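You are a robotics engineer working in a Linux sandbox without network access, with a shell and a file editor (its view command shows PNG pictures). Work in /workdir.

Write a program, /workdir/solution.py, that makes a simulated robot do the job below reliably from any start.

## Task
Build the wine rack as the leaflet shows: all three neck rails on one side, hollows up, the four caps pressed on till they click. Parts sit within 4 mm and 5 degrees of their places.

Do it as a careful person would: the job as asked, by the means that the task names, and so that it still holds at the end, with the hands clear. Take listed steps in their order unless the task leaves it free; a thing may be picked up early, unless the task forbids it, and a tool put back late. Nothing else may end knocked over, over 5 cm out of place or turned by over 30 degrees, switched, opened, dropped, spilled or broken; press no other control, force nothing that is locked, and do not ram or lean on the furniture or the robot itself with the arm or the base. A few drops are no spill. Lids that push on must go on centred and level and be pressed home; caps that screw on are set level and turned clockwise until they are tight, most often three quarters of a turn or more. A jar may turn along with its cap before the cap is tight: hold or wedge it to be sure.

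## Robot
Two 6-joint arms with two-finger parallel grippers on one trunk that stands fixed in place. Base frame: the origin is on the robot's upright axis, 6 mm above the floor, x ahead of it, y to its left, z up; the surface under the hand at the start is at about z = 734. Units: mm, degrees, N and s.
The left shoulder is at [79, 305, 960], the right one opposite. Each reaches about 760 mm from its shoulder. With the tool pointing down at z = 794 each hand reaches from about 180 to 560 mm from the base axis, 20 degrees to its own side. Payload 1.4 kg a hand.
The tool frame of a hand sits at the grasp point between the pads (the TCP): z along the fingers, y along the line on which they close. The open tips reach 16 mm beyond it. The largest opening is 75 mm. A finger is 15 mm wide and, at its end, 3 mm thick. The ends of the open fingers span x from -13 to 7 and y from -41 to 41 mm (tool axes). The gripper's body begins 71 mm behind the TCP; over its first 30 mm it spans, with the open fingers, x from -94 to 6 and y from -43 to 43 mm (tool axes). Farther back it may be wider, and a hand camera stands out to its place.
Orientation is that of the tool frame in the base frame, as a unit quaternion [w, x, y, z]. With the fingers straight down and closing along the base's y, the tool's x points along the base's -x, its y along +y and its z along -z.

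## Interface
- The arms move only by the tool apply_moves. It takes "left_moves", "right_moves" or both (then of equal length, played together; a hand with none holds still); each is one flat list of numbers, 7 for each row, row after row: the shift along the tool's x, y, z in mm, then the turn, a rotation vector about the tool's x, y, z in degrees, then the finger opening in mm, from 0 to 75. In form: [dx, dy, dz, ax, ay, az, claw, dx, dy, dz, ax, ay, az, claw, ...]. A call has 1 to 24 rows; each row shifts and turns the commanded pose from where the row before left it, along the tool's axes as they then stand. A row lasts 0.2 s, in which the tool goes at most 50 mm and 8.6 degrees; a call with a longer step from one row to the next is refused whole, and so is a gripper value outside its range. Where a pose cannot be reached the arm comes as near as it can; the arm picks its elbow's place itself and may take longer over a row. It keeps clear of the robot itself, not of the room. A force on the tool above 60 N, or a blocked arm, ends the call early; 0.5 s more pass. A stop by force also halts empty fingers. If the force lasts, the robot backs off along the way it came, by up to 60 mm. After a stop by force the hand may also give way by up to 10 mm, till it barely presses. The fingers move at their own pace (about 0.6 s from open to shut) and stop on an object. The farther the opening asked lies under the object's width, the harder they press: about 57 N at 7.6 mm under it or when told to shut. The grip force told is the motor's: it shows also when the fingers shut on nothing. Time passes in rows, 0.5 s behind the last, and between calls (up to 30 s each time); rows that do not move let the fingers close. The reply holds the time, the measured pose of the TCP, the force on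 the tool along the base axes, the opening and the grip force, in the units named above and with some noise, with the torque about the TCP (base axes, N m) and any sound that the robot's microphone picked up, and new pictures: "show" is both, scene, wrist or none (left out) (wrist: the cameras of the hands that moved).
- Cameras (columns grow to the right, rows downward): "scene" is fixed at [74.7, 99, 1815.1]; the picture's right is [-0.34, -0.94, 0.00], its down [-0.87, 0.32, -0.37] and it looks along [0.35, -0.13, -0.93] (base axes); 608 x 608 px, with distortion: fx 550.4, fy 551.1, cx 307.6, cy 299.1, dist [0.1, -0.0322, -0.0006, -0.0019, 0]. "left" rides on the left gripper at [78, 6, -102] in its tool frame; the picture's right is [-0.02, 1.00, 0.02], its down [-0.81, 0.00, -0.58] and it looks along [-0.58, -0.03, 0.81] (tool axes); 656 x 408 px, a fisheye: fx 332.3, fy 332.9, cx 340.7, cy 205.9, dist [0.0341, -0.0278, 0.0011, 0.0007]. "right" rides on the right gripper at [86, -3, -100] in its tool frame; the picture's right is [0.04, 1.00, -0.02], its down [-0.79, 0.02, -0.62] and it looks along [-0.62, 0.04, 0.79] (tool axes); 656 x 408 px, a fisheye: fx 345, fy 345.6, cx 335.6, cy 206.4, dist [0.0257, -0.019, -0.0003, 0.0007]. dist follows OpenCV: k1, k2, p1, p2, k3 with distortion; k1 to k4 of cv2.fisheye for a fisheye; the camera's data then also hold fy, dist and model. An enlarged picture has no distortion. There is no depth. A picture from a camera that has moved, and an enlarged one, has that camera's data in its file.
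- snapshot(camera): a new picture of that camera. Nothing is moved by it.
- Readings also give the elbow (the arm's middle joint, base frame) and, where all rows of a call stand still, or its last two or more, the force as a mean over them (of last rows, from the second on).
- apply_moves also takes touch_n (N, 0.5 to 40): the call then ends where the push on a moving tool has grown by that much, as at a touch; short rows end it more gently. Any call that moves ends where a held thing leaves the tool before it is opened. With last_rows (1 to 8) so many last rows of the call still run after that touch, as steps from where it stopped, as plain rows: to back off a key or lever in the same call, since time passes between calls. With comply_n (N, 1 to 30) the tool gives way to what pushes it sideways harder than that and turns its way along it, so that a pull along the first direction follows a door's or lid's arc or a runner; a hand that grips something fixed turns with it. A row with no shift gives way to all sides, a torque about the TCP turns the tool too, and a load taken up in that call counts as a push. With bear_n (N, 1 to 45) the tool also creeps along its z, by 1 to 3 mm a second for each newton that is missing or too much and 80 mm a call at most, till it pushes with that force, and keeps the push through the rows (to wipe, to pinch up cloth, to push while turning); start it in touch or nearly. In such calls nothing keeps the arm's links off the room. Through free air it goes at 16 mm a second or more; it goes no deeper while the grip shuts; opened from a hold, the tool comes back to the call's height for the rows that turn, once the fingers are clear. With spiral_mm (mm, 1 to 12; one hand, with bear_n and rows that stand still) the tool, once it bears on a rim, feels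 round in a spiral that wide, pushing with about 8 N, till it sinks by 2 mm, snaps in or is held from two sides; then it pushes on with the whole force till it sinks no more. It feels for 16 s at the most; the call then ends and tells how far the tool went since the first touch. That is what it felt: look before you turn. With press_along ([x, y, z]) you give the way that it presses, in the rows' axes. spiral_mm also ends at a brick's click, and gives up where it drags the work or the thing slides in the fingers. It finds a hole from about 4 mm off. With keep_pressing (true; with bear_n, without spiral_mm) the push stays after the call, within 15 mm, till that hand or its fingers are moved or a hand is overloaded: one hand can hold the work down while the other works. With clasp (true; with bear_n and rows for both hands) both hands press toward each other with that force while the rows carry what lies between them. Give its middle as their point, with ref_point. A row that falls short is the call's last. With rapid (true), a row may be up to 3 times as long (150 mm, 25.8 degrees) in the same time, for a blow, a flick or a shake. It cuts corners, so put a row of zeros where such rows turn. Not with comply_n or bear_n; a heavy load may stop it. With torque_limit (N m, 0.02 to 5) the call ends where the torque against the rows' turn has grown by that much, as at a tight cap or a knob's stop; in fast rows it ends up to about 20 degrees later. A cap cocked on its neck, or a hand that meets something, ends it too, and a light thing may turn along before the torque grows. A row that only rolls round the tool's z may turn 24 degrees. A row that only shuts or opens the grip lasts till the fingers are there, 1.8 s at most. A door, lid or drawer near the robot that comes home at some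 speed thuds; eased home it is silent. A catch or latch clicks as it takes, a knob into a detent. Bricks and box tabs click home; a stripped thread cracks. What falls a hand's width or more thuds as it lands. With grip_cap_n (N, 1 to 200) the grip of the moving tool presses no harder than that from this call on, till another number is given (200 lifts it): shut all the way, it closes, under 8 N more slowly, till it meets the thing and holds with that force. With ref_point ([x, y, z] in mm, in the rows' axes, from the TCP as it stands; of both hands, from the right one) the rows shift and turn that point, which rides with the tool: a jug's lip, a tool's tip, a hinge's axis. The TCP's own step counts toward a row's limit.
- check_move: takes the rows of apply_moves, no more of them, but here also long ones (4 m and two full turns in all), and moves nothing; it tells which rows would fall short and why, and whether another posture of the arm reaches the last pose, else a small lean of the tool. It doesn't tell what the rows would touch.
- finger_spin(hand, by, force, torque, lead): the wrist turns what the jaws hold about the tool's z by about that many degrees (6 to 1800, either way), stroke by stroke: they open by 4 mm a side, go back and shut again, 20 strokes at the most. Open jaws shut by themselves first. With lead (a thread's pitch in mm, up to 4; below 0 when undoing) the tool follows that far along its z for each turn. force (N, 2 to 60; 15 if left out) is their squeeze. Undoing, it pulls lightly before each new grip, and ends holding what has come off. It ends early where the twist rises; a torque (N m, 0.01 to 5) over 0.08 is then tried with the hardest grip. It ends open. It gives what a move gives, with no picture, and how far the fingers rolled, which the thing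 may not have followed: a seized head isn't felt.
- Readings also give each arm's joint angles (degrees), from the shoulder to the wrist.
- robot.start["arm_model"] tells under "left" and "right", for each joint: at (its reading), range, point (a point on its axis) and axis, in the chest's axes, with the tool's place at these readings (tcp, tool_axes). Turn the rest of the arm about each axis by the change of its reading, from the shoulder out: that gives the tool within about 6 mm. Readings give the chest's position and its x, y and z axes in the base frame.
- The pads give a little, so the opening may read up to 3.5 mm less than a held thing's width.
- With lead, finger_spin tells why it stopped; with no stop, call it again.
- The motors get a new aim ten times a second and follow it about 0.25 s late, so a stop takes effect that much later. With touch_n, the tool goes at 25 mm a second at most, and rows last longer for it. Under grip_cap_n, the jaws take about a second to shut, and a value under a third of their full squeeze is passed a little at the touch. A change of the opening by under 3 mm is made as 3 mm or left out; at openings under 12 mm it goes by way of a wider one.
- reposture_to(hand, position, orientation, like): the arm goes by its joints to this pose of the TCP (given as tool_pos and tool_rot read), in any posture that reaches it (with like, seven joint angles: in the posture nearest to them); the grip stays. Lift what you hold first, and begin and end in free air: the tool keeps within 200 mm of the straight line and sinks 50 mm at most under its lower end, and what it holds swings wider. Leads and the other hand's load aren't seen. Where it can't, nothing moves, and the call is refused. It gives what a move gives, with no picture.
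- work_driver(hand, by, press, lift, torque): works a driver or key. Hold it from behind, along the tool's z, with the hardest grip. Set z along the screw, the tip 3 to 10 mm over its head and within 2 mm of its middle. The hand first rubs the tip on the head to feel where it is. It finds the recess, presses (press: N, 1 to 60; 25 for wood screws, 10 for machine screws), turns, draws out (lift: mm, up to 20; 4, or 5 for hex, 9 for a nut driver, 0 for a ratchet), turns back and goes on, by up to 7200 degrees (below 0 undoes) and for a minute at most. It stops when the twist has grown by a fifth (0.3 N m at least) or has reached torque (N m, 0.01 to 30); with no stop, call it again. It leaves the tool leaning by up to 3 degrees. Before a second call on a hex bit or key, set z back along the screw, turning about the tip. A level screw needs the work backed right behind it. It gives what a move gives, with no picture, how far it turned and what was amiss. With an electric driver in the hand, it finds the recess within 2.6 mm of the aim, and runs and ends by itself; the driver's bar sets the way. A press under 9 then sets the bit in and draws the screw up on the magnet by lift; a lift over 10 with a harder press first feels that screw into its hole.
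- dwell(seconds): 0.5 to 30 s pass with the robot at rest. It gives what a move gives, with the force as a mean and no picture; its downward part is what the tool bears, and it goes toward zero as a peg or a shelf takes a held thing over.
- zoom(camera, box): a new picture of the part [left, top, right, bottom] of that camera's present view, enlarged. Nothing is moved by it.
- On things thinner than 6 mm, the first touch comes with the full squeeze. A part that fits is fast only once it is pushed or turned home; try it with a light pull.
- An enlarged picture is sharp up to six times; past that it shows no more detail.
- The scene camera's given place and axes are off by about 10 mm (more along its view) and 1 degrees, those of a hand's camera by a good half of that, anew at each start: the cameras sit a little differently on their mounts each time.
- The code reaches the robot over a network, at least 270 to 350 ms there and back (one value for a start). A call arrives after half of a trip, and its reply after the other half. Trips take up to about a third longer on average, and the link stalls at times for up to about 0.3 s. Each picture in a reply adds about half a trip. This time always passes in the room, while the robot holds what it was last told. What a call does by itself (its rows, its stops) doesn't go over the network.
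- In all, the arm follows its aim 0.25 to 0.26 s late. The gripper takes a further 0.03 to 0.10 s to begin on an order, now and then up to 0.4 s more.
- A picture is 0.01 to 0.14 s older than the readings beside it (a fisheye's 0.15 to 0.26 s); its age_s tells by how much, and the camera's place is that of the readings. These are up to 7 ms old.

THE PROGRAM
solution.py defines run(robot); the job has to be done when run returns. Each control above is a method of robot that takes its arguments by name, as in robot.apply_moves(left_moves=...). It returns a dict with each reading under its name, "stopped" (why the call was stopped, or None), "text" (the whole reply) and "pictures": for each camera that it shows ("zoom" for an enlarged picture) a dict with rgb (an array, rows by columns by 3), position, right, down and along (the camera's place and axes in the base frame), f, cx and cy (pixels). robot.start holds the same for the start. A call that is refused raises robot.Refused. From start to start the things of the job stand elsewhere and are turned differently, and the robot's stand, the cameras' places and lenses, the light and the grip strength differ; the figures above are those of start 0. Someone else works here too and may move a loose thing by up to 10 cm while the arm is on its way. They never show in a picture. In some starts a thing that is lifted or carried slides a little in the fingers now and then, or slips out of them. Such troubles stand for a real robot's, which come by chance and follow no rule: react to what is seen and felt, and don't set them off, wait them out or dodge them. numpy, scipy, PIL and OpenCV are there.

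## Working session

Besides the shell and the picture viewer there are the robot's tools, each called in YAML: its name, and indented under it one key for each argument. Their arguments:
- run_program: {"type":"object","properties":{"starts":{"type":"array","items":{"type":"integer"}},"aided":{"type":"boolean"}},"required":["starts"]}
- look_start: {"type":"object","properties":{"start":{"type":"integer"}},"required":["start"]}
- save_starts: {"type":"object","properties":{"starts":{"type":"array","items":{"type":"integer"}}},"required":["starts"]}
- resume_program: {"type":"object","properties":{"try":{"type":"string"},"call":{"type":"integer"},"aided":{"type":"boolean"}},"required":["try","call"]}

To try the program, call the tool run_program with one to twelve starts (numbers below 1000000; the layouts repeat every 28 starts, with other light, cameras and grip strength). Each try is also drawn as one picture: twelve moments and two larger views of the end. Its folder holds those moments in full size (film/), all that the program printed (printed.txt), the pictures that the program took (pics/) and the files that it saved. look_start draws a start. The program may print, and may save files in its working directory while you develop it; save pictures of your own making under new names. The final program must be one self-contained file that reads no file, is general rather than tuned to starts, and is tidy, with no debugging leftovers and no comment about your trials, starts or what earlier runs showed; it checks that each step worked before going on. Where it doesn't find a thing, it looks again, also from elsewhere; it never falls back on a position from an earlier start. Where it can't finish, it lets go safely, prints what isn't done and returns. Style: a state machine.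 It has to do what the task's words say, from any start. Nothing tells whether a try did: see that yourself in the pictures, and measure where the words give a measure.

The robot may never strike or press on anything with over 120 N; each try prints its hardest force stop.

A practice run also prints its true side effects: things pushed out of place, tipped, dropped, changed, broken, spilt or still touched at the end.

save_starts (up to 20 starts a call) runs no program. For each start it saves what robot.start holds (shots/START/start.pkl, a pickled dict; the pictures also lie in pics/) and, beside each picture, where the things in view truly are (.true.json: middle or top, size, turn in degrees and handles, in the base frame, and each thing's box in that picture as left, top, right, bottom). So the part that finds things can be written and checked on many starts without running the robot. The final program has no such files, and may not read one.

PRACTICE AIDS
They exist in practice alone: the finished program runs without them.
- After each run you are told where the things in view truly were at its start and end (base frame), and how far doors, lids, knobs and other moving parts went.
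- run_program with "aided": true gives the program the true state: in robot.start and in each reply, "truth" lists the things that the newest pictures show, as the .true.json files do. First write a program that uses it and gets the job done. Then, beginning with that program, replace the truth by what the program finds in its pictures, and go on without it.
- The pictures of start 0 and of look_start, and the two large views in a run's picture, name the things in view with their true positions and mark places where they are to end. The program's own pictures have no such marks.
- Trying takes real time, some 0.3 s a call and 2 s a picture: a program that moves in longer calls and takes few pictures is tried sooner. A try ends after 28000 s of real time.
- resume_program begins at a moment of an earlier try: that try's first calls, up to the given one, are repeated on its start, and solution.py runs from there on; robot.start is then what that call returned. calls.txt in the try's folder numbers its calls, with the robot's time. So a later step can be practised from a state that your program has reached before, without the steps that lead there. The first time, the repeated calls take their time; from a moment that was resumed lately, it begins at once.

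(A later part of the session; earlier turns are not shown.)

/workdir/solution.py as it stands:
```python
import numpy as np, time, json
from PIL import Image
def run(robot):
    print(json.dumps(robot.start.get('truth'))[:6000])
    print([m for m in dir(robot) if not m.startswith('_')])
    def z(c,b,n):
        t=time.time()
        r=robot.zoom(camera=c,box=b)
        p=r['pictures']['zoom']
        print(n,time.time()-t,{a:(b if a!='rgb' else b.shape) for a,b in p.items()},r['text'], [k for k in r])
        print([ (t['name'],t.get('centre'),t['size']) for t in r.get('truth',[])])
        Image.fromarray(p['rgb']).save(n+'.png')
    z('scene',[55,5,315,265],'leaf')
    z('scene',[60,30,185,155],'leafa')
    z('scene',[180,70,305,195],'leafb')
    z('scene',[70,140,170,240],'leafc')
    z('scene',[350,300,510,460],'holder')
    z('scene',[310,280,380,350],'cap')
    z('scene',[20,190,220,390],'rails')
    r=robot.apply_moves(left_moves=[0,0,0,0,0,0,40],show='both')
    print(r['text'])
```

View /workdir/v/a.png

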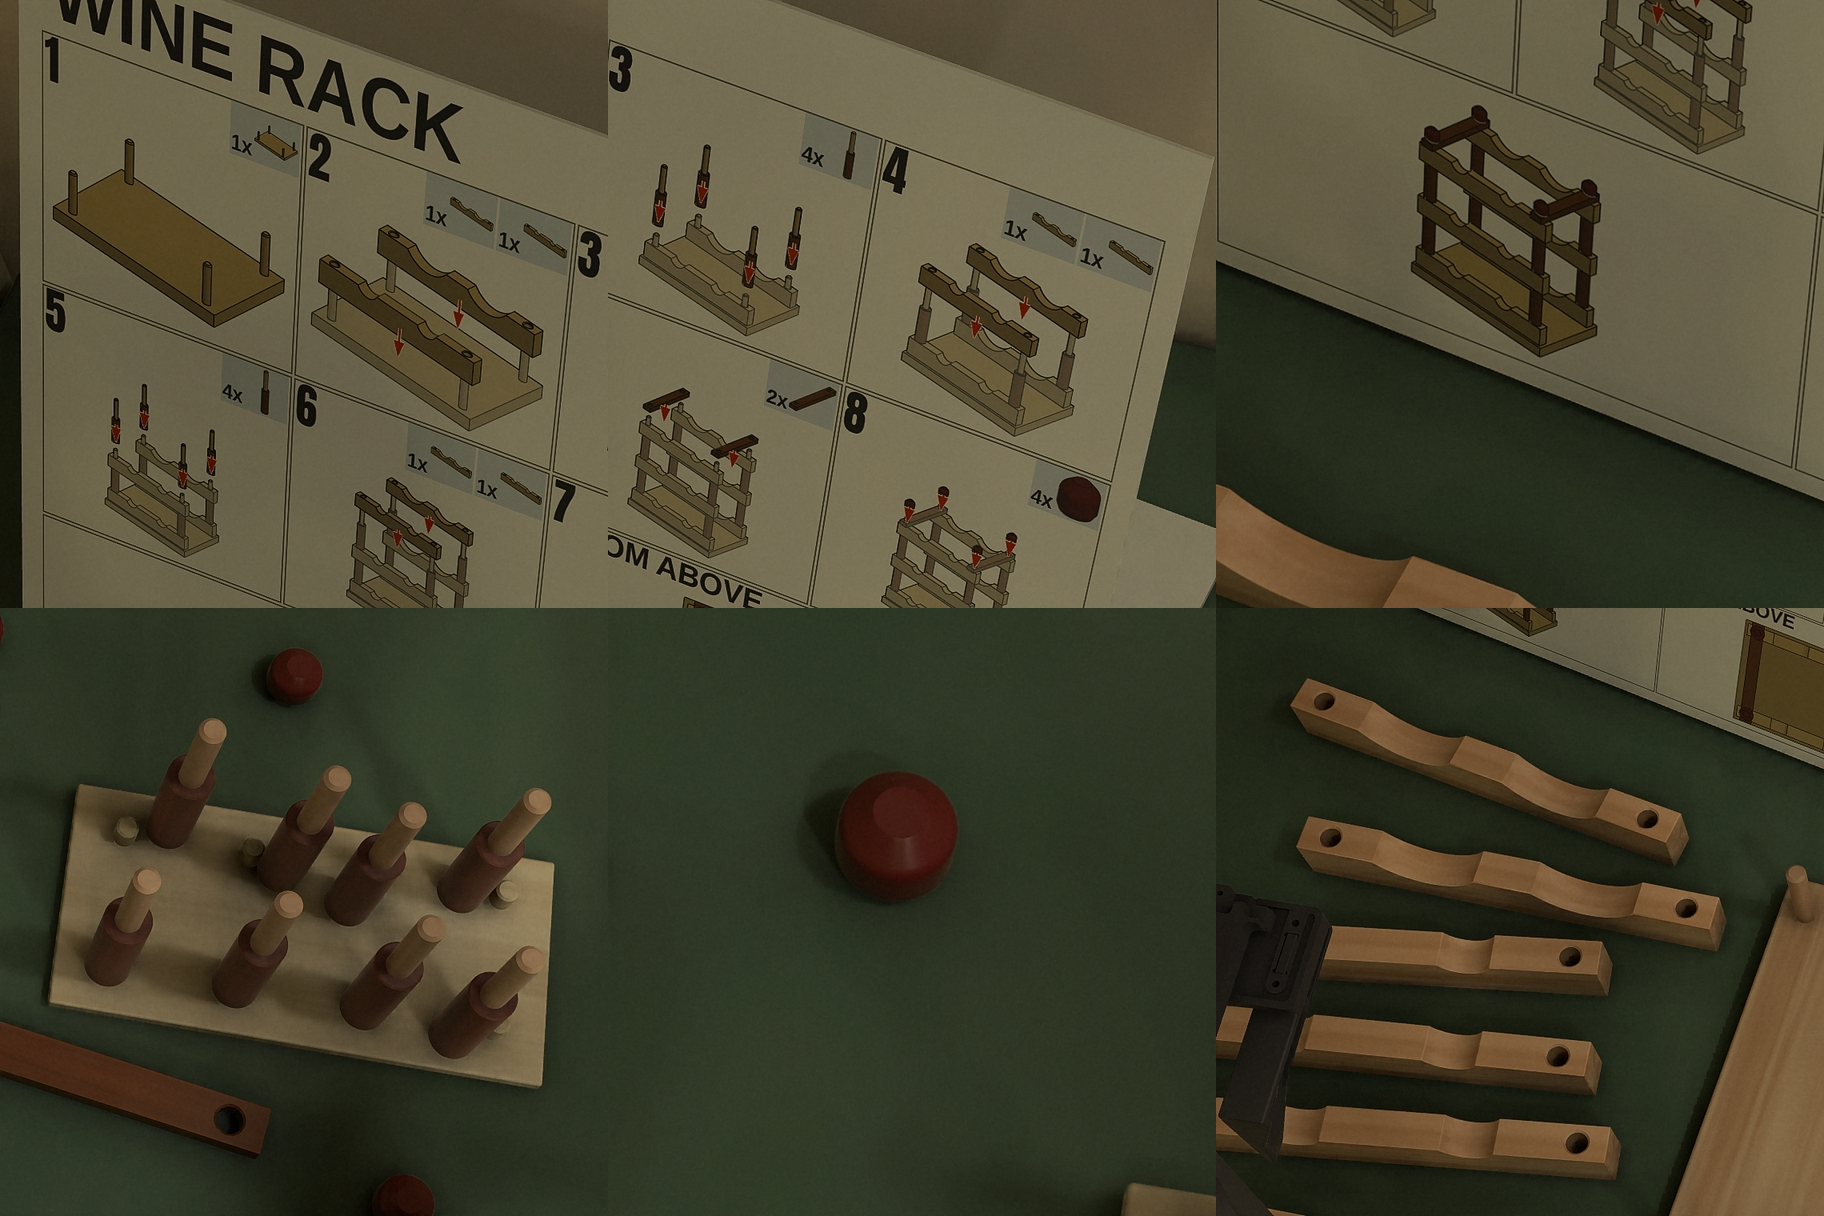

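save_starts:
  starts: [28,29,30,42,56,57,58,70,1001,1002,1003,1004]

```text
shots/28: start.pkl, pics/000_scene.true.json, pics/000_right.true.json, pics/000_left.true.json
shots/29: start.pkl, pics/000_scene.true.json, pics/000_right.true.json, pics/000_left.true.json
shots/30: start.pkl, pics/000_scene.true.json, pics/000_right.true.json, pics/000_left.true.json
shots/42: start.pkl, pics/000_scene.true.json, pics/000_right.true.json, pics/000_left.true.json
shots/56: start.pkl, pics/000_scene.true.json, pics/000_right.true.json, pics/000_left.true.json
shots/57: start.pkl, pics/000_scene.true.json, pics/000_right.true.json, pics/000_left.true.json
shots/58: start.pkl, pics/000_scene.true.json, pics/000_right.true.json, pics/000_left.true.json
shots/70: start.pkl, pics/000_scene.true.json, pics/000_right.true.json, pics/000_left.true.json
shots/1001: start.pkl, pics/000_scene.true.json, pics/000_right.true.json, pics/000_left.true.json
shots/1002: start.pkl, pics/000_scene.true.json, pics/000_right.true.json, pics/000_left.true.json
shots/1003: start.pkl, pics/000_scene.true.json, pics/000_right.true.json, pics/000_left.true.json
shots/1004: start.pkl, pics/000_scene.true.json, pics/000_right.true.json, pics/000_left.true.json
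```

```bash
cd /workdir; python3 -c "
import json,pickle,numpy as np
np.set_printoptions(suppress=True,precision=1,linewidth=200)
for n in [0,28,56,1,29,57,14,42,70]:
    T={}
    for c in ['scene','left','right']:
        for t in json.load(open(f'shots/{n}/pics/000_{c}.true.json'))['things']:
            T[(t['name'],tuple(t.get('centre',t.get('top',[]))))]=t
    s=pickle.load(open(f'shots/{n}/start.pkl','rb'))
    print(n,s['pictures']['scene']['position'],s['left_tool_pos'],s['right_tool_pos'],[(k[0][:2],int(k[1][0]),int(k[1][1]),int(t['yaw'])) for k,t in T.items() if 'upr' not in k[0]], list(T.values())[0]['size'])
from scipy.spatial.transform import Rotation as R
for n in range(12):
    s=pickle.load(open(f'shots/{n}/start.pkl','rb'))
    for h in ['left','right']:
        q=s[h+'_tool_rot'];M=R.from_quat(q,scalar_first=True).as_matrix();p=s['pictures'][h]
        print(n,h,M.T@(p['position']-s[h+'_tool_pos']),np.round(M.T@p['along'],2).tolist(),p['f'],p['rgb'].shape,p['model'])
"; python3 -c "import matplotlib; print(matplotlib.__version__)"; python3 -c "import torch"; python3 -c "import numba";python3 -c "import mujoco"; which gcc g++; python3 --version
```

```text
0 [  74.7   99.  1815.1] [308.5, 370.4, 959.2] [301.8, -292.6, 961.2] [('wi', 449, -85, 171), ('ne', 327, 251, 79), ('bo', 525, 303, -109), ('ne', 419, 295, -114), ('bo', 455, 265, 66), ('ne', 561, 239, 76), ('bo', 595, 126, -105), ('si', 201, -264, -105)] [254.0, 182.0, 71.0]
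28 [ 169.4   29.3 1847.5] [308.8, 371.0, 959.1] [273.1, -284.9, 961.1] [('wi', 449, -85, 171), ('ne', 327, 251, 79), ('bo', 525, 303, -109), ('ne', 419, 295, -114), ('bo', 455, 265, 66), ('ne', 561, 239, 76), ('bo', 595, 126, -105), ('si', 201, -264, -105)] [254.0, 182.0, 71.0]
56 [  39.9  -34.7 1807.6] [309.5, 371.2, 959.4] [316.9, -391.2, 961.1] [('wi', 449, -85, 171), ('ne', 327, 251, 79), ('bo', 525, 303, -109), ('ne', 419, 295, -114), ('bo', 455, 265, 66), ('ne', 561, 239, 76), ('bo', 595, 126, -105), ('si', 201, -264, -105)] [254.0, 182.0, 71.0]
1 [  67.   -61.  1896.5] [287.6, 422.1, 975.4] [226.9, -495.7, 1026.5] [('wi', 611, 2, -168), ('ne', 216, 456, -80), ('bo', 544, 390, -85), ('ne', 421, 199, -18), ('bo', 369, 379, -91), ('ne', 458, 357, 96), ('bo', 499, 387, -82), ('si', 220, -184, 88)] [263.0, 189.0, 74.0]
29 [  52.    88.1 1836.6] [286.8, 421.6, 1008.4] [326.1, -222.4, 1005.4] [('wi', 611, 2, -168), ('ne', 216, 456, -80), ('bo', 544, 390, -85), ('ne', 421, 199, -18), ('bo', 369, 379, -91), ('ne', 458, 357, 96), ('bo', 499, 387, -82), ('si', 220, -184, 88)] [263.0, 189.0, 74.0]
57 [ 115.2  168.9 1857.1] [319.8, 98.0, 976.3] [320.6, -230.4, 976.1] [('wi', 611, 3, -168), ('ne', 216, 456, -80), ('bo', 544, 390, -85), ('ne', 421, 199, -18), ('bo', 369, 379, -91), ('ne', 458, 357, 96), ('bo', 499, 387, -82), ('si', 220, -184, 88)] [263.0, 189.0, 74.0]
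14 [ 175.3 -170.4 1873.9] [199.0, 518.2, 972.3] [302.0, -389.1, 969.4] [('wi', 398, 307, -94), ('ne', 453, 629, 91), ('bo', 281, 615, -80), ('ne', 210, 605, -83), ('bo', 408, 592, -89), ('ne', 346, 605, -83), ('bo', 155, 552, -88), ('si', 223, 47, -81)] [267.0, 192.0, 75.0]
42 [ 108.8  -10.3 1905.1] [199.1, 520.6, 972.2] [301.0, -389.0, 969.1] [('wi', 398, 307, -94), ('ne', 453, 629, 91), ('bo', 281, 615, -80), ('ne', 210, 605, -83), ('bo', 408, 592, -89), ('ne', 346, 605, -83), ('bo', 155, 552, -88), ('si', 223, 47, -81)] [267.0, 192.0, 75.0]
70 [ 157.3   16.7 1922.5] [198.6, 521.0, 972.7] [303.0, -390.2, 970.0] [('wi', 398, 307, -94), ('ne', 453, 629, 91), ('bo', 281, 615, -80), ('ne', 210, 605, -83), ('bo', 408, 592, -89), ('ne', 346, 605, -83), ('bo', 155, 552, -88), ('si', 223, 47, -81)] [267.0, 192.0, 75.0]
0 left [  77.2    5.2 -101.7] [-0.58, -0.03, 0.81] 332.3 (408, 656, 3) fisheye
0 right [  86.9   -5.6 -101.2] [-0.62, 0.04, 0.79] 345.0 (408, 656, 3) fisheye
1 left [  76.1   12.  -102.2] [-0.65, -0.13, 0.75] 357.7 (408, 656, 3) fisheye
1 right [  83.3  -10.1 -100.5] [-0.62, -0.0, 0.78] 351.9 (408, 656, 3) fisheye
2 left [  85.1   12.3 -100.8] [-0.55, 0.01, 0.84] 359.1 (408, 656, 3) fisheye
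2 right [  85.7  -15.4 -101.2] [-0.55, -0.01, 0.84] 344.4 (408, 656, 3) fisheye
3 left [  79.9    6.1 -100.6] [-0.57, -0.12, 0.81] 347.9 (408, 656, 3) fisheye
3 right [  80.7  -15.6 -101.9] [-0.57, -0.0, 0.82] 357.5 (408, 656, 3) fisheye
4 left [ 81.6  11.4 -99.6] [-0.66, -0.07, 0.75] 363.9 (408, 656, 3) fisheye
4 right [  79.4   -7.5 -101.3] [-0.64, 0.03, 0.77] 341.1 (408, 656, 3) fisheye
5 left [  85.4   11.1 -104.4] [-0.57, -0.03, 0.82] 350.4 (408, 656, 3) fisheye
5 right [  86.   -15.8 -105.3] [-0.55, 0.05, 0.83] 322.8 (408, 656, 3) fisheye
6 left [  80.    10.8 -101.7] [-0.65, -0.03, 0.76] 366.1 (408, 656, 3) fisheye
6 right [  82.4   -8.4 -100.2] [-0.66, 0.06, 0.75] 343.0 (408, 656, 3) fisheye
7 left [ 83.2   8.  -99.3] [-0.54, -0.01, 0.84] 354.1 (408, 656, 3) fisheye
7 right [  79.6   -8.9 -102.6] [-0.64, 0.05, 0.77] 349.6 (408, 656, 3) fisheye
8 left [  83.6    0.2 -100.9] [-0.58, -0.09, 0.81] 355.3 (408, 656, 3) fisheye
8 right [  81.5   -3.8 -105.2] [-0.6, 0.12, 0.79] 371.8 (408, 656, 3) fisheye
9 left [  78.4    8.1 -103. ] [-0.62, -0.06, 0.78] 354.9 (408, 656, 3) fisheye
9 right [  83.2   -7.3 -100.4] [-0.62, 0.06, 0.79] 339.6 (408, 656, 3) fisheye
10 left [  83.6   13.8 -101.2] [-0.6, -0.03, 0.8] 370.7 (408, 656, 3) fisheye
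10 right [  84.9  -14.2 -100.4] [-0.66, 0.09, 0.75] 368.5 (408, 656, 3) fisheye
11 left [  87.2    7.3 -104.3] [-0.54, -0.07, 0.84] 348.9 (408, 656, 3) fisheye
11 right [  83.5  -14.2 -103.7] [-0.61, 0.1, 0.78] 343.7 (408, 656, 3) fisheye
Python 3.13.15Traceback (most recent call last):
  File "<string>", line 1, in <module>
    import matplotlib; print(matplotlib.__version__)
    ^^^^^^^^^^^^^^^^^
ModuleNotFoundError: No module named 'matplotlib'
Traceback (most recent call last):
  File "<string>", line 1, in <module>
    import torch
ModuleNotFoundError: No module named 'torch'
Traceback (most recent call last):
  File "<string>", line 1, in <module>
    import numba
ModuleNotFoundError: No module named 'numba'
which: no gcc in (/usr/local/sbin:/usr/local/bin:/usr/sbin:/usr/bin:/sbin:/bin)
which: no g++ in (/usr/local/sbin:/usr/local/bin:/usr/sbin:/usr/bin:/sbin:/bin)
```

```bash
mkdir -p /workdir/dev; cd /workdir/dev; cat > kin.py <<'E'
import numpy as np
from scipy.spatial.transform import Rotation as Rot
LIM=np.array([[-148,173],[-88,118],[2,175],[-88,88],[2,178],[-118,118.]])
def Rz(a):
    c,s=np.cos(np.radians(a)),np.sin(np.radians(a)); return np.array([[c,-s,0],[s,c,0],[0,0,1.]])
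def Ry(a):
    c,s=np.cos(np.radians(a)),np.sin(np.radians(a)); return np.array([[c,0,s],[0,1,0],[-s,0,c]])
def tool(yaw,tilt): return Rz(yaw)@Ry(180-tilt)
def ik(side,p,R):
    sg=1 if side=='left' else -1
    w=p-166.3*R[:,2]-44*R[:,0]-np.array([60,300*sg,960.])
    a=np.arctan2(w[1],w[0]); L=Rz(-np.degrees(a))@R
    pitch=np.arctan2(L[0,2],L[2,2])%(2*np.pi)
    q5=90+np.degrees(np.arcsin(L[1,2]))*sg
    n=np.array([np.cos(pitch),0,-np.sin(pitch)])
    q6=np.degrees(np.arctan2(-n@L[:,1],n@L[:,0]))*-sg
    r=np.hypot(w[0],w[1])-20-74*np.sin(pitch); z=w[2]-74*np.cos(pitch)
    d=np.hypot(r,z); c=(d*d-264**2-252.24**2)/(2*264*252.24)
    if abs(c)>1: return None
    b=np.arccos(c); q2=np.arctan2(r,z)-np.arctan2(252.24*np.sin(b),264+252.24*np.cos(b))
    q2=np.degrees(q2);q3=np.degrees(b)+13.76
    return np.array([-sg*np.degrees(a),q2,q3,np.degrees(pitch)-q2-q3,q5,q6])
def margin(side,p,R):
    q=ik(side,np.array(p,float),R)
    if q is None: return -99
    return min(np.min(q-LIM[:,0]),np.min(LIM[:,1]-q),q[2]-25)
E
cat > t1.py <<'E'
from kin import *
import pickle,json
np.set_printoptions(suppress=True,precision=1,linewidth=200)
for n in [0,1,14]:
    s=pickle.load(open(f'../shots/{n}/start.pkl','rb'))
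    for h in ['left','right']:
        M=Rot.from_quat(s[h+'_tool_rot'],scalar_first=True).as_matrix()
        print(ik(h,np.array(s[h+'_tool_pos']),M),s[h+'_joint angles'])
for tilt in [0,15,25,35,45,60]:
    out=[]
    for z in [750,800,850,900,950,1000,1050,1100]:
        rs=[r for r in range(50,900,10) if margin('right',[60+r,-300,z],tool(0,tilt))>3]
        out.append((z,min(rs),max(rs)) if rs else (z,))
    print(tilt,out)
for n in range(28):
    T={}
    for c in ['scene','left','right']:
        for t in json.load(open(f'../shots/{n}/pics/000_{c}.true.json'))['things']:
            T[(t['name'],tuple(t['centre']))]=t
    T=list(T.values());b=[t for t in T if 'base' in t['name']][0];s=b['size'][0]/270
    pegs=[np.array(b['centre'])+Rz(b['yaw'])@np.array([i*114*s,j*78*s,0]) for i in(-1,1) for j in (-1,1)]
    d=lambda p,y:int(np.hypot(p[0]-60,p[1]-y))
    up=[t['centre'] for t in T if 'upr' in t['name']];ra=[t['centre'] for t in T if 'rail' in t['name']]
    print(n,int(b['yaw']),'pegL',[d(p,300) for p in pegs],'pegR',[d(p,-300) for p in pegs],'upL',min(d(p,300) for p in up),max(d(p,300) for p in up),'upR',min(d(p,-300) for p in up),max(d(p,-300) for p in up),'railL',min(d(p,300) for p in ra),max(d(p,300) for p in ra))
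E
python3 t1.py
```

```text
[-13.3   6.6 102.4  71.1  90.5 -13.2] [-13.3, 6.6, 0.0, 102.4, 71.1, 90.6, -13.1]
[  1.3   3.2 105.6  71.2  89.7   1.2] [1.3, 3.1, 0.0, 105.7, 71.1, 89.7, 1.3]
[-24.    5.4 100.   74.4  90.4 -23.8] [-24.0, 5.4, 0.0, 100.0, 74.5, 90.4, -23.8]
[-42.6   3.9  90.   85.8  90.5 -42.5] [-42.5, 3.9, 0.0, 89.9, 85.9, 90.5, -42.4]
[-49.8   2.6 103.7  73.5  90.3 -49.7] [-49.9, 2.5, 0.0, 103.8, 73.5, 90.4, -49.8]
[-17.2   6.2 100.5  73.4  90.3 -16.9] [-17.2, 6.1, 0.0, 100.6, 73.4, 90.3, -17.0]
0 [(750, 70, 480), (800, 50, 480), (850, 50, 470), (900, 50, 440), (950, 50, 400), (1000, 120, 330), (1050,), (1100,)]
15 [(750, 140, 550), (800, 100, 540), (850, 50, 530), (900, 50, 510), (950, 50, 490), (1000, 80, 460), (1050, 150, 390), (1100,)]
25 [(750, 180, 590), (800, 150, 580), (850, 50, 570), (900, 50, 560), (950, 50, 540), (1000, 70, 510), (1050, 110, 470), (1100, 180, 400)]
35 [(750, 220, 630), (800, 200, 630), (850, 100, 620), (900, 70, 600), (950, 60, 580), (1000, 60, 560), (1050, 80, 520), (1100, 120, 480)]
45 [(750, 260, 670), (800, 250, 660), (850, 200, 660), (900, 120, 650), (950, 90, 630), (1000, 90, 610), (1050, 90, 580), (1100, 90, 540)]
60 [(750, 340, 710), (800, 310, 710), (850, 300, 710), (900, 190, 700), (950, 170, 690), (1000, 130, 670), (1050, 130, 650), (1100, 130, 620)]
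0 171 pegL [604, 677, 417, 517] pegR [574, 499, 423, 314] upL 617 742 upR 235 341 railL 271 562
1 -168 pegL [674, 760, 492, 605] pegR [757, 720, 553, 501] upL 560 731 upR 305 397 railL 220 492
2 176 pegL [528, 582, 313, 398] pegR [671, 572, 538, 407] upL 555 693 upR 288 426 railL 338 552
3 86 pegL [513, 398, 432, 285] pegR [495, 391, 655, 580] upL 561 758 upR 419 509 railL 206 489
4 -4 pegL [307, 253, 515, 484] pegR [472, 618, 612, 730] upL 531 703 upR 388 541 railL 299 648
5 -97 pegL [287, 450, 401, 530] pegR [591, 667, 376, 488] upL 543 737 upR 374 461 railL 212 505
6 -11 pegL [459, 384, 635, 584] pegR [382, 503, 540, 631] upL 675 835 upR 432 545 railL 243 566
7 -99 pegL [441, 594, 552, 680] pegR [571, 674, 405, 541] upL 657 778 upR 350 459 railL 348 689
8 72 pegL [601, 457, 548, 385] pegR [487, 381, 669, 597] upL 602 779 upR 338 433 railL 347 647
9 -23 pegL [334, 306, 556, 539] pegR [422, 580, 515, 651] upL 585 757 upR 347 437 railL 322 595
10 -106 pegL [314, 470, 420, 546] pegR [541, 603, 326, 420] upL 576 730 upR 276 358 railL 273 523
11 -158 pegL [447, 521, 253, 368] pegR [754, 687, 577, 486] upL 586 684 upR 462 599 railL 236 532
12 -8 pegL [387, 309, 571, 521] pegR [394, 529, 543, 648] upL 592 769 upR 441 499 railL 202 488
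13 -104 pegL [429, 575, 492, 623] pegR [621, 700, 442, 547] upL 591 764 upR 388 474 railL 371 630
14 -94 pegL [296, 437, 272, 421] pegR [773, 829, 560, 636] upL 462 643 upR 455 548 railL 269 512
15 83 pegL [581, 457, 486, 328] pegR [482, 357, 643, 556] upL 620 809 upR 403 493 railL 249 553
16 174 pegL [434, 459, 205, 254] pegR [708, 581, 619, 468] upL 461 630 upR 289 419 railL 282 527
17 -92 pegL [268, 415, 315, 446] pegR [689, 754, 492, 580] upL 461 602 upR 393 523 railL 214 508
18 -88 pegL [299, 449, 426, 543] pegR [594, 687, 416, 541] upL 600 756 upR 416 530 railL 233 550
19 -79 pegL [181, 341, 300, 417] pegR [653, 739, 457, 574] upL 424 600 upR 414 530 railL 132 441
20 -77 pegL [287, 423, 422, 525] pegR [609, 712, 469, 596] upL 507 664 upR 354 464 railL 238 522
21 -180 pegL [389, 417, 174, 230] pegR [712, 594, 621, 481] upL 441 583 upR 409 526 railL 307 504
22 -2 pegL [422, 342, 599, 545] pegR [432, 548, 598, 687] upL 573 743 upR 390 477 railL 242 594
23 92 pegL [656, 524, 559, 395] pegR [615, 464, 746, 627] upL 657 821 upR 502 603 railL 185 505
24 110 pegL [627, 541, 469, 345] pegR [605, 446, 676, 539] upL 623 797 upR 437 533 railL 338 595
25 -177 pegL [547, 613, 327, 428] pegR [711, 623, 546, 425] upL 576 735 upR 378 473 railL 307 574
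26 -72 pegL [257, 408, 439, 542] pegR [591, 715, 445, 600] upL 552 746 upR 435 534 railL 122 473
27 -62 pegL [280, 404, 451, 538] pegR [605, 731, 512, 656] upL 522 693 upR 457 550 railL 181 511
```

```bash
cd /workdir; cat > dev/probe_head.py <<'E'
import time, json, pickle
class Hand:
    def __init__(s,robot,side):
        s.robot,s.side=robot,side; s.take(robot.start); s.cp,s.cR=s.p.copy(),s.R.copy(); s.gap=75
    def take(s,r):
        s.r=r; s.p=np.array(r[s.side+'_tool_pos']); s.R=Rot.from_quat(r[s.side+'_tool_rot'],scalar_first=True).as_matrix()
        s.q=np.delete(r[s.side+'_joint angles'],2); s.F=np.array(r[s.side+'_force'])
    def go(s,p=None,R=None,gap=None,step=45,rest=0,show='none',**kw):
        p=s.cp if p is None else np.array(p,float); R=s.cR if R is None else R
        if gap is not None: s.gap=gap
        rv=Rot.from_matrix(s.cR.T@R).as_rotvec(degrees=True); d=p-s.cp
        n=int(max(1,np.ceil(np.linalg.norm(d)/step),np.ceil(np.linalg.norm(rv)/8)))
        rows=[];M=s.cR
        for i in range(n):
            rows.append([*(M.T@d/n),*(rv/n),s.gap]); M=M@Rot.from_rotvec(rv/n,degrees=True).as_matrix()
        rows+=[[0]*6+[s.gap]]*rest
        for i in range(0,len(rows),24):
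            r=s.robot.apply_moves(**{s.side+'_moves':[float(x) for x in np.ravel(rows[i:i+24])]},show=show if i+24>=len(rows) else 'none',**kw)
        s.cp,s.cR=p,R; s.take(r)
        print(s.side[0],r['clock'],'cmd',p,'err',s.p-p,Rot.from_matrix(s.R@R.T).as_rotvec(degrees=True),'F',s.F,'gap',r[s.side+'_finger_gap'],r[s.side+'_grip_force'],r['stopped'] or '')
        return r
np.set_printoptions(suppress=True,precision=1,linewidth=200)
E
cat dev/kin.py dev/probe_head.py > solution.py; cat >> solution.py <<'E'
def run(robot):
    L,Rr=Hand(robot,'left'),Hand(robot,'right')
    D=[]
    t=time.time()
    def look(h,p,yaw,tilt):
        if margin(h.side,p,tool(yaw,tilt))<2: print('skip',p,yaw,tilt); return
        r=h.go(p,tool(yaw,tilt),rest=2,show='wrist'); D.append((h.side,r,h.cp.copy(),h.cR.copy()))
    for p,yaw,tilt in [((250,480,950),0,0),((330,480,900),0,0),((400,480,880),0,0),((300,350,950),0,0),((250,200,950),0,0),((280,200,900),0,0),((330,200,880),0,0),((330,200,880),-40,0),((350,260,880),-80,0),((350,260,900),-100,0),((330,260,930),-60,15),((300,200,900),0,25),((250,200,880),0,35),((320,170,900),40,0),((330,130,900),70,0),((280,200,900),0,0)]:
        look(L,p,yaw,tilt)
    print('time',time.time()-t)
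    for ax in range(3):
        for d in [1,1,1,2,-1,-1,-1,-2]:
            p=L.cp.copy();p[ax]+=d; look(L,p,0,0)
    t=time.time()
    for i in range(3): L.go()
    print('time',time.time()-t)
    L.go((250,450,950),tool(0,0))
    for p,yaw,tilt in [((250,-300,960),0,0),((220,-150,950),0,0),((300,-150,950),0,0),((300,-50,950),50,0),((300,50,930),50,15),((300,100,900),55,20),((280,130,900),60,30),((250,100,900),20,15),((330,80,930),90,20)]:
        look(Rr,p,yaw,tilt)
    pickle.dump((robot.start,D),open('data.pkl','wb'))
E
```

```text
(no output)
```

run_program:
  starts: [16]

```text
start 16: the program ran to its end; ended at 98 s after 53 calls; force stops 0; side effects: none; picture: runs/005_start16/film.png
truly, at the start (base frame, mm): wine rack base middle [371.0, 195.0, 787.0], turned 174.0 degrees; neck rail middle [422.0, 505.0, 766.0], turned 96.0 degrees; bottle rail middle [242.0, 516.0, 766.0], turned 88.0 degrees; rack upright middle [347.0, -62.0, 821.0], turned -119.0 degrees; rack upright middle [347.0, -122.0, 821.0], turned -125.0 degrees; rack upright middle [346.0, -182.0, 821.0], turned -171.0 degrees; rack upright middle [339.0, -224.0, 821.0], turned -99.0 degrees; neck rail middle [310.0, 471.0, 766.0], turned -85.0 degrees; bottle rail middle [482.0, 445.0, 766.0], turned -92.0 degrees; rack upright middle [419.0, -83.0, 821.0], turned -34.0 degrees; rack upright middle [407.0, -138.0, 821.0], turned -141.0 degrees; rack upright middle [395.0, -171.0, 821.0], turned -178.0 degrees; rack upright middle [411.0, -224.0, 821.0], turned 5.0 degrees; neck rail middle [363.0, 496.0, 766.0], turned -86.0 degrees; bottle rail middle [556.0, 480.0, 766.0], turned -102.0 degrees; side tie middle [178.0, -109.0, 755.0], turned -94.0 degrees
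truly, at the end (base frame, mm): wine rack base middle [371.0, 195.0, 787.0], turned 174.0 degrees; neck rail middle [422.0, 505.0, 766.0], turned 96.0 degrees; bottle rail middle [242.0, 516.0, 766.0], turned 88.0 degrees; rack upright middle [347.0, -62.0, 821.0], turned -119.0 degrees; rack upright middle [347.0, -122.0, 821.0], turned -125.0 degrees; rack upright middle [346.0, -182.0, 821.0], turned -171.0 degrees; rack upright middle [339.0, -224.0, 821.0], turned -99.0 degrees; neck rail middle [310.0, 471.0, 766.0], turned -85.0 degrees; bottle rail middle [482.0, 445.0, 766.0], turned -92.0 degrees; rack upright middle [419.0, -83.0, 821.0], turned -34.0 degrees; rack upright middle [407.0, -138.0, 821.0], turned -141.0 degrees; rack upright middle [395.0, -171.0, 821.0], turned -178.0 degrees; rack upright middle [411.0, -224.0, 821.0], turned 5.0 degrees; neck rail middle [363.0, 496.0, 766.0], turned -86.0 degrees; bottle rail middle [556.0, 480.0, 766.0], turned -102.0 degrees; side tie middle [178.0, -109.0, 755.0], turned -94.0 degrees
 F [ 2.6 -1.4 -0.3] gap 74.9 0.1 
l 55.5 cmd [280. 204. 900.] err [-0.7 -1.2 -0.4] [0.2 0.1 0. ] F [ 0.   0.7 -0.1] gap 74.9 0.1 
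l 57.1 cmd [280. 203. 900.] err [-0.7 -0.2 -0.4] [0.2 0.1 0. ] F [-0.2  0.7  0.1] gap 74.9 0.1 
l 58.6 cmd [280. 202. 900.] err [-1.1 -0.3  0. ] [ 0.2  0.1 -0.1] F [ 0.7  1.  -1. ] gap 74.9 0.0 
l 60.2 cmd [280. 200. 900.] err [-1.   0.1  0.1] [ 0.2  0.  -0.1] F [-2.3  0.  -0.2] gap 74.9 0.0 
l 61.8 cmd [280. 200. 901.] err [-0.6 -0.5  0. ] [ 0.2 -0.1 -0.1] F [-1.5  1.8 -0.3] gap 74.9 0.1 
l 63.3 cmd [280. 200. 902.] err [-0.3 -0.4 -0.2] [ 0.2 -0.1 -0.1] F [ 0.   0.6 -1. ] gap 74.9 0.2 
l 64.9 cmd [280. 200. 903.] err [ 0.1 -0.5 -0.9] [ 0.2 -0.1  0. ] F [-1.3  0.1 -0.7] gap 74.9 0.0 
l 66.5 cmd [280. 200. 905.] err [ 0.2 -0.2 -1.5] [0.2 0.  0. ] F [-0.1  0.7 -0.8] gap 74.9 0.1 
l 68.0 cmd [280. 200. 904.] err [ 0.2 -0.1 -0.6] [0.2 0.  0. ] F [-0.4  0.8 -0.5] gap 74.9 0.0 
l 69.6 cmd [280. 200. 903.] err [ 0.2 -0.1 -0.2] [0.2 0.  0. ] F [-0.7 -0.8  0.7] gap 74.9 0.1 
l 71.1 cmd [280. 200. 902.] err [-0.7  0.  -0.6] [0.2 0.1 0. ] F [ 2.4 -1.1  0.3] gap 74.9 0.0 
l 72.7 cmd [280. 200. 900.] err [ 0.2 -0.4  0.2] [ 0.2  0.  -0.1] F [0.2 1.1 1. ] gap 74.9 0.1 
l 73.9 cmd [280. 200. 900.] err [ 0.2 -0.4  0.2] [ 0.2  0.  -0.1] F [-0.4  0.4  1.6] gap 74.9 0.1 
l 74.9 cmd [280. 200. 900.] err [ 0.2 -0.4  0.2] [ 0.2  0.  -0.1] F [-0.3  0.   1.2] gap 74.9 0.1 
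l 75.9 cmd [280. 200. 900.] err [ 0.2 -0.4  0.2] [ 0.2  0.  -0.1] F [ 0.5 -0.3  1.7] gap 74.9 0.0 
time 1.9817070960998535
l 77.9 cmd [250. 450. 950.] err [-1.1 -1.2  0. ] [0.6 0.1 0.1] F [-3.3 -2.6 -2.5] gap 74.9 0.1 
r 79.9 cmd [ 250. -300.  960.] err [-0.2 -1.7  0. ] [0.1 0.3 0.1] F [ 2.  -0.3  1.3] gap 74.9 0.2 
r 82.1 cmd [ 220. -150.  950.] err [-2.3  0.9  0.6] [0.3 0.3 0.1] F [-2.8 -1.1 -0.2] gap 74.9 0.0 
r 83.8 cmd [ 300. -150.  950.] err [-0.6  0.4  0.8] [ 0.3  0.  -0.2] F [-2.6 -1.7 -0.9] gap 74.9 0.0 
r 86.6 cmd [300. -50. 950.] err [-1.   1.8  0.2] [ 0.  -0.1 -0.1] F [1.6 1.8 1.4] gap 74.9 0.0 
r 88.6 cmd [300.  50. 930.] err [-2.1 -1.8  0.3] [-0.2  0.1  0.2] F [-1.8 -3.6 -0.8] gap 74.9 0.0 
r 90.3 cmd [300. 100. 900.] err [ 0.2  1.1 -0.1] [-0.2  0.  -0. ] F [-2.5 -4.1  0. ] gap 74.9 0.0 
r 92.1 cmd [280. 130. 900.] err [-0.1  0.7 -1.4] [-0.1  0.3 -0.2] F [1.9 3.7 0.1] gap 74.9 0.0 
r 94.7 cmd [250. 100. 900.] err [ 0.7  0.5 -0.4] [ 0.3 -0.   0. ] F [-1.6 -4.  -0.1] gap 74.9 0.0 
r 97.8 cmd [330.  80. 930.] err [0.3 0.  0.7] [-0.  -0.1 -0.1] F [1.3 1.1 0.9] gap 74.9 0.0
```

```bash
cd /workdir; cat runs/*4_start16/printed.txt
```

```text
cat: 'runs/*4_start16/printed.txt': No such file or directory
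```

```bash
cd /workdir; head -30 runs/005_start16/printed.txt | cut -c1-100; cat > dev/mont.py <<'E'
import sys,numpy as np
from PIL import Image,ImageDraw
def mont(ims,out,cols=3,scale=1,labels=None):
    ims=[Image.fromarray(i) if isinstance(i,np.ndarray) else Image.open(i).convert('RGB') for i in ims]
    ims=[i.resize((int(i.width*scale),int(i.height*scale)),Image.LANCZOS) for i in ims]
    w=max(i.width for i in ims);h=max(i.height for i in ims)
    W=Image.new('RGB',(w*min(cols,len(ims)),h*((len(ims)+cols-1)//cols)))
    for k,i in enumerate(ims):
        if labels: ImageDraw.Draw(i).text((3,3),str(labels[k]),fill=(255,255,0))
        W.paste(i,((k%cols)*w,(k//cols)*h))
    W.save(out)
if __name__=='__main__':
    mont(sys.argv[3:],'/workdir/v/a.png',int(sys.argv[1]),float(sys.argv[2]),[a.split('/')[-1] for a in sys.argv[3:]])
E
cd runs/005_start16/pics; ls | grep png | tr '\n' ' '; python3 /workdir/dev/mont.py 3 1 002_left.png 005_left.png 007_left.png 009_left.png 012_left.png 013_left.png 045_right.png 046_right.png 051_right.png
```

```text
l 1.3 cmd [250. 480. 950.] err [-0.2 -0.5  0. ] [0.1 0.1 0.1] F [0.5 1.2 1.7] gap 74.9 0.1 
l 3.2 cmd [330. 480. 900.] err [-0.1 -0.8  0.3] [ 0.   0.  -0.1] F [-2.1 -2.3 -0.4] gap 74.9 0.0 
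l 5.0 cmd [400. 480. 880.] err [ 0.8 -0.6 -1.3] [ 0.  -0.2 -0.1] F [-3.9 -1.6  0.2] gap 74.9 0.0 
l 7.3 cmd [300. 350. 950.] err [ 2.  -0.6 -1.8] [-0.3 -0.1 -0.1] F [2.4 0.4 0.1] gap 74.9 0.1 
l 9.4 cmd [250. 200. 950.] err [ 1.8 -2.9 -1.4] [-0.5  0.  -0.1] F [-1.7  0.7 -1. ] gap 74.9 0.1 
l 11.2 cmd [280. 200. 900.] err [ 0.2 -2.1  0.1] [-0.3  0.2  0.2] F [-1.8 -0.5  1.8] gap 74.9 0.0 
l 12.9 cmd [330. 200. 880.] err [ 1.  -2.7  0.4] [-0.2  0.2  0.2] F [-3.8  0.4  0.8] gap 74.9 0.0 
l 15.3 cmd [330. 200. 880.] err [ 0.7 -0.3 -0.4] [0.1 0.2 0.2] F [ 1.8 -0.3 -1.1] gap 74.9 0.0 
l 17.7 cmd [350. 260. 880.] err [ 1.1 -0.6  0.2] [0.1 0.2 0.3] F [ 1.9 -1.5  0.9] gap 74.9 0.0 
l 19.6 cmd [350. 260. 900.] err [ 1.4 -0.2  0.1] [ 0. -0.  0.] F [ 3.  -0.6  0.4] gap 74.9 0.0 
l 22.2 cmd [330. 260. 930.] err [-0.3  0.5 -0.1] [ 0.1  0.2 -0.2] F [ 2.2 -1.3  0.9] gap 74.9 0.0 
l 25.2 cmd [300. 200. 900.] err [ 0.5 -1.4 -0.7] [-0.1  0.  -0. ] F [ 2.3 -0.8 -1. ] gap 74.9 0.0 
l 26.9 cmd [250. 200. 880.] err [ 0.1 -0.4 -2.5] [-0.1  0.1 -0.1] F [ 2.  -0.7 -0.3] gap 74.9 0.1 
l 29.7 cmd [320. 170. 900.] err [-0.5 -0.3 -0.8] [ 0.1 -0.1 -0.4] F [-3.1  0.5  0.2] gap 74.9 0.0 
l 31.9 cmd [330. 130. 900.] err [-1.1 -0.2 -0.5] [-0.1 -0.2 -0.4] F [-0.8  0.8  0.9] gap 74.9 0.1 
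l 35.0 cmd [280. 200. 900.] err [ 0.1 -0.1 -0.2] [0.2 0.1 0.1] F [ 2.1 -1.3  0.6] gap 74.9 0.1 
time 31.100804328918457
l 36.6 cmd [281. 200. 900.] err [-0.9 -0.3 -0.2] [0.2 0.1 0.1] F [ 1.  -0.8  0.5] gap 74.9 0.1 
l 38.2 cmd [282. 200. 900.] err [-1.2  0.  -0.9] [0.2 0.  0.1] F [-1.7  0.1  0.3] gap 74.9 0.2 
l 39.7 cmd [283. 200. 900.] err [-1.7  0.1 -0.8] [0.2 0.  0.1] F [-2.5  0.2 -0.3] gap 74.9 0.0 
l 41.3 cmd [285. 200. 900.] err [-1.9 -0.7 -0.8] [0.2 0.  0.1] F [-1.8  0.  -1.2] gap 74.9 0.0 
l 42.9 cmd [284. 200. 900.] err [-0.9 -0.7 -0.8] [0.2 0.  0.1] F [-1.8  1.  -0.6] gap 74.9 0.0 
l 44.4 cmd [283. 200. 900.] err [ 0.  -0.8 -0.8] [0.2 0.  0.1] F [-0.3 -1.1 -0.5] gap 74.9 0.1 
l 46.0 cmd [282. 200. 900.] err [ 0.3 -0.9 -0.8] [0.2 0.  0. ] F [ 1.5 -0.6  0.8] gap 74.9 0.1 
l 47.5 cmd [280. 200. 900.] err [-0.3 -0.6 -0.6] [ 0.2  0.1 -0.1] F [ 0.2  0.8 -0.1] gap 74.9 0.2 
l 49.1 cmd [280. 201. 900.] err [ 0.  -0.8 -0.2] [0.2 0.  0. ] F [-0.2  0.5 -0.4] gap 74.9 0.1 
l 50.8 cmd [280. 202. 900.] err [ 0.1 -1.3  0. ] [0.2 0.  0.1] F [ 2.4 -1.1  0.7] gap 74.9 0.1 
l 52.4 cmd [280. 203. 900.] err [ 0.  -1.6 -0.4] [0.2 0.  0.1] F [ 2.4 -1.2  0.6] gap 74.9 0.0 
l 53.9 cmd [280. 205. 900.] err [-0.6 -1.4 -0.3] [0.2 0.1 0.1] F [ 2.6 -1.4 -0.3] gap 74.9 0.1 
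l 55.5 cmd [280. 204. 900.] err [-0.7 -1.2 -0.4] [0.2 0.1 0. ] F [ 0.   0.7 -0.1] gap 74.9 0.1 
000_left.png 000_right.png 000_scene.png 001_left.png 002_left.png 003_left.png 005_left.png 006_left.png 007_left.png 009_left.png 010_left.png 011_left.png 013_left.png 014_left.png 015_left.png 017_left.png 018_left.png 019_left.png 021_left.png 022_left.png 023_left.png 025_left.png 026_left.png 027_left.png 028_left.png 030_left.png 031_left.png 032_left.png 033_left.png 035_left.png 036_left.png 037_left.png 038_left.png 040_left.png 041_left.png 042_left.png 043_left.png 045_left.png 046_left.png 047_left.png 048_left.png 050_left.png 051_left.png 057_right.png 059_right.png 060_right.png 061_right.png 063_right.png 064_right.png 065_right.png 067_right.png 068_right.png Traceback (most recent call last):
  File "/workdir/dev/mont.py", line 13, in <module>
    mont(sys.argv[3:],'/workdir/v/a.png',int(sys.argv[1]),float(sys.argv[2]),[a.split('/')[-1] for a in sys.argv[3:]])
    ~~~~^^^^^^^^^^^^^^^^^^^^^^^^^^^^^^^^^^^^^^^^^^^^^^^^^^^^^^^^^^^^^^^^^^^^^^^^^^^^^^^^^^^^^^^^^^^^^^^^^^^^^^^^^^^^^^
  File "/workdir/dev/mont.py", line 4, in mont
    ims=[Image.fromarray(i) if isinstance(i,np.ndarray) else Image.open(i).convert('RGB') for i in ims]
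                                                             ~~~~~~~~~~^^^
    fp = builtins.open(filename, "rb")
FileNotFoundError: [Errno 2] No such file or directory: '012_left.png'
```

View /workdir/v/a.png

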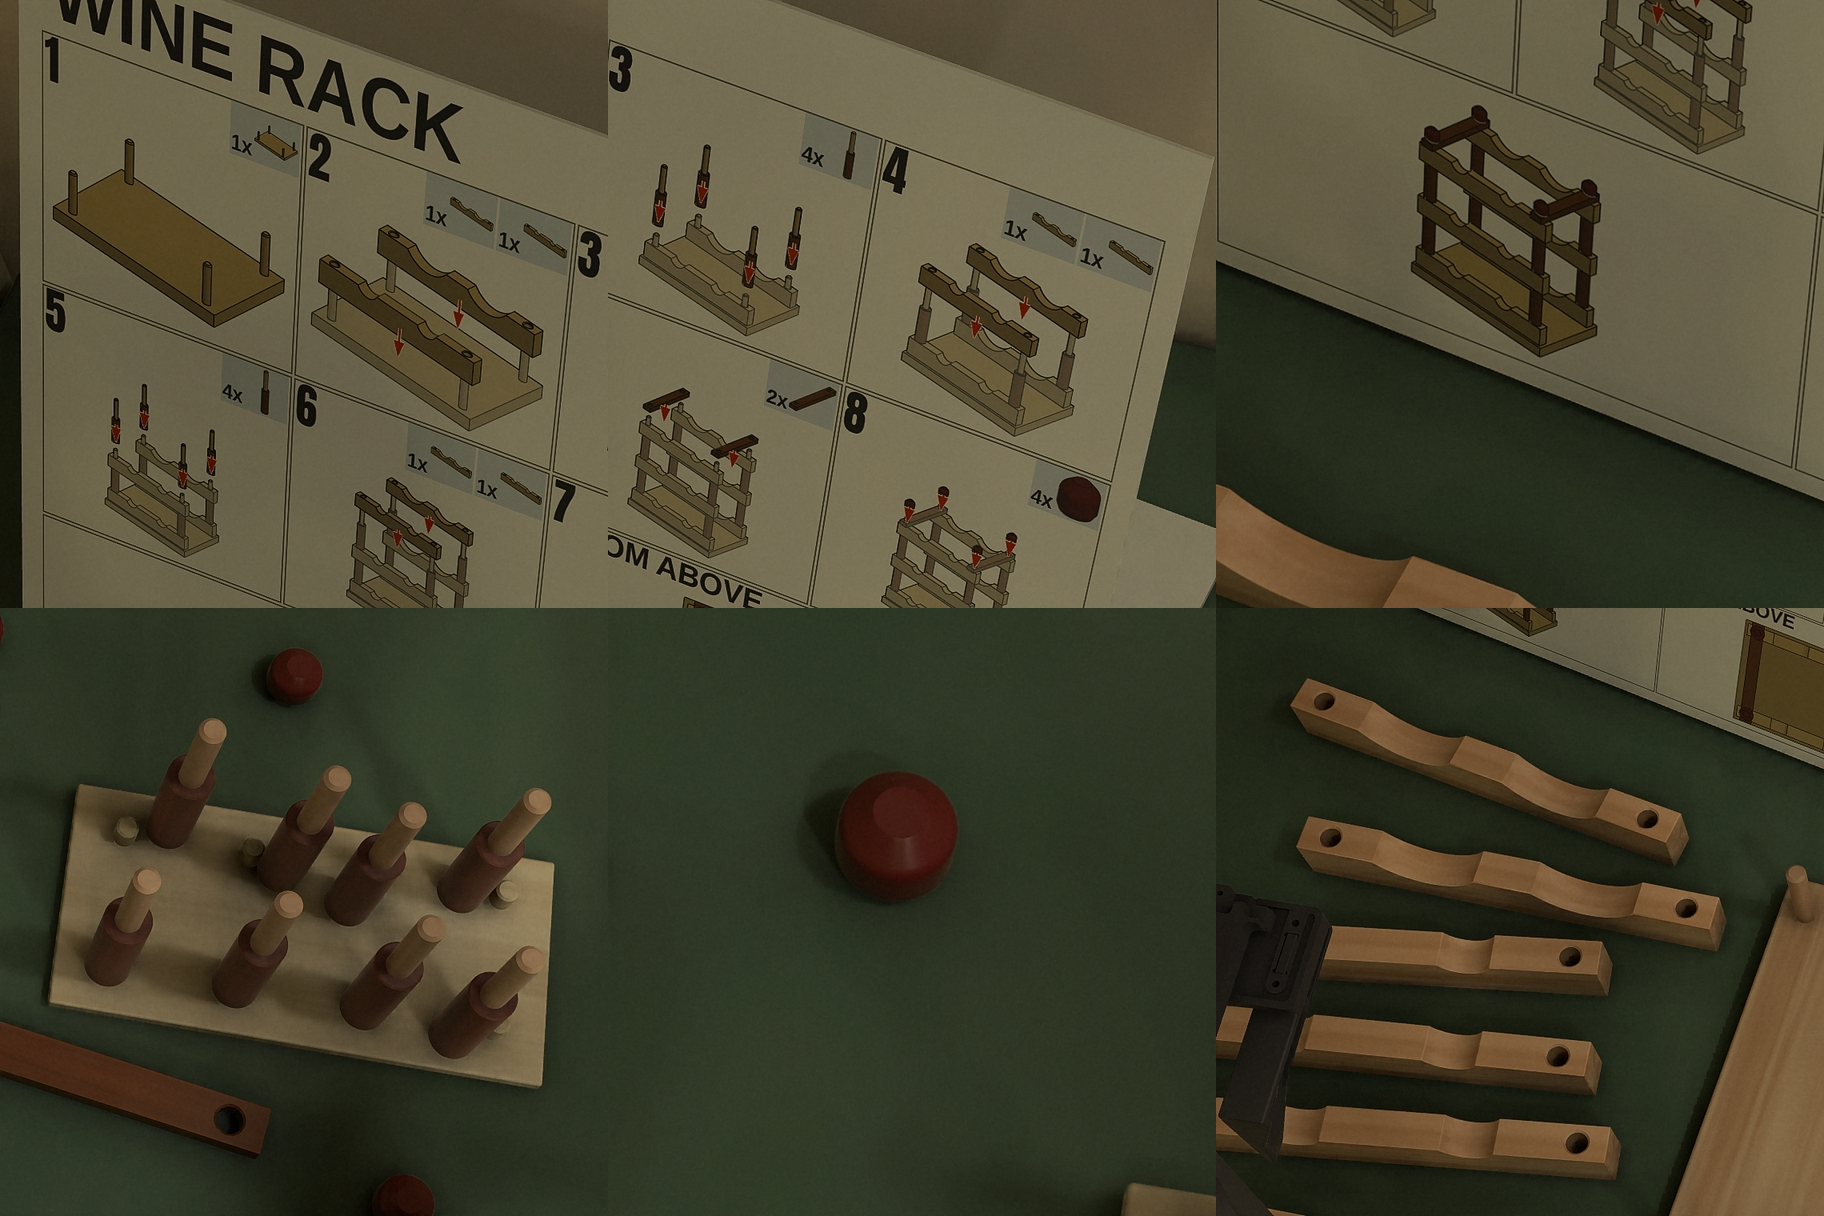

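```bash
cd /workdir/dev; rm ../v/a.png; python3 -c "
import pickle
from mont import mont
st,D=pickle.load(open('../runs/005_start16/data.pkl','rb'))
ks=[1,4,6,8,11,12,41,42,47]
mont([D[k][1]['pictures'][D[k][0]]['rgb'] for k in ks],'../v/a.png',3,1,ks)"
```

```text
(no output)
```

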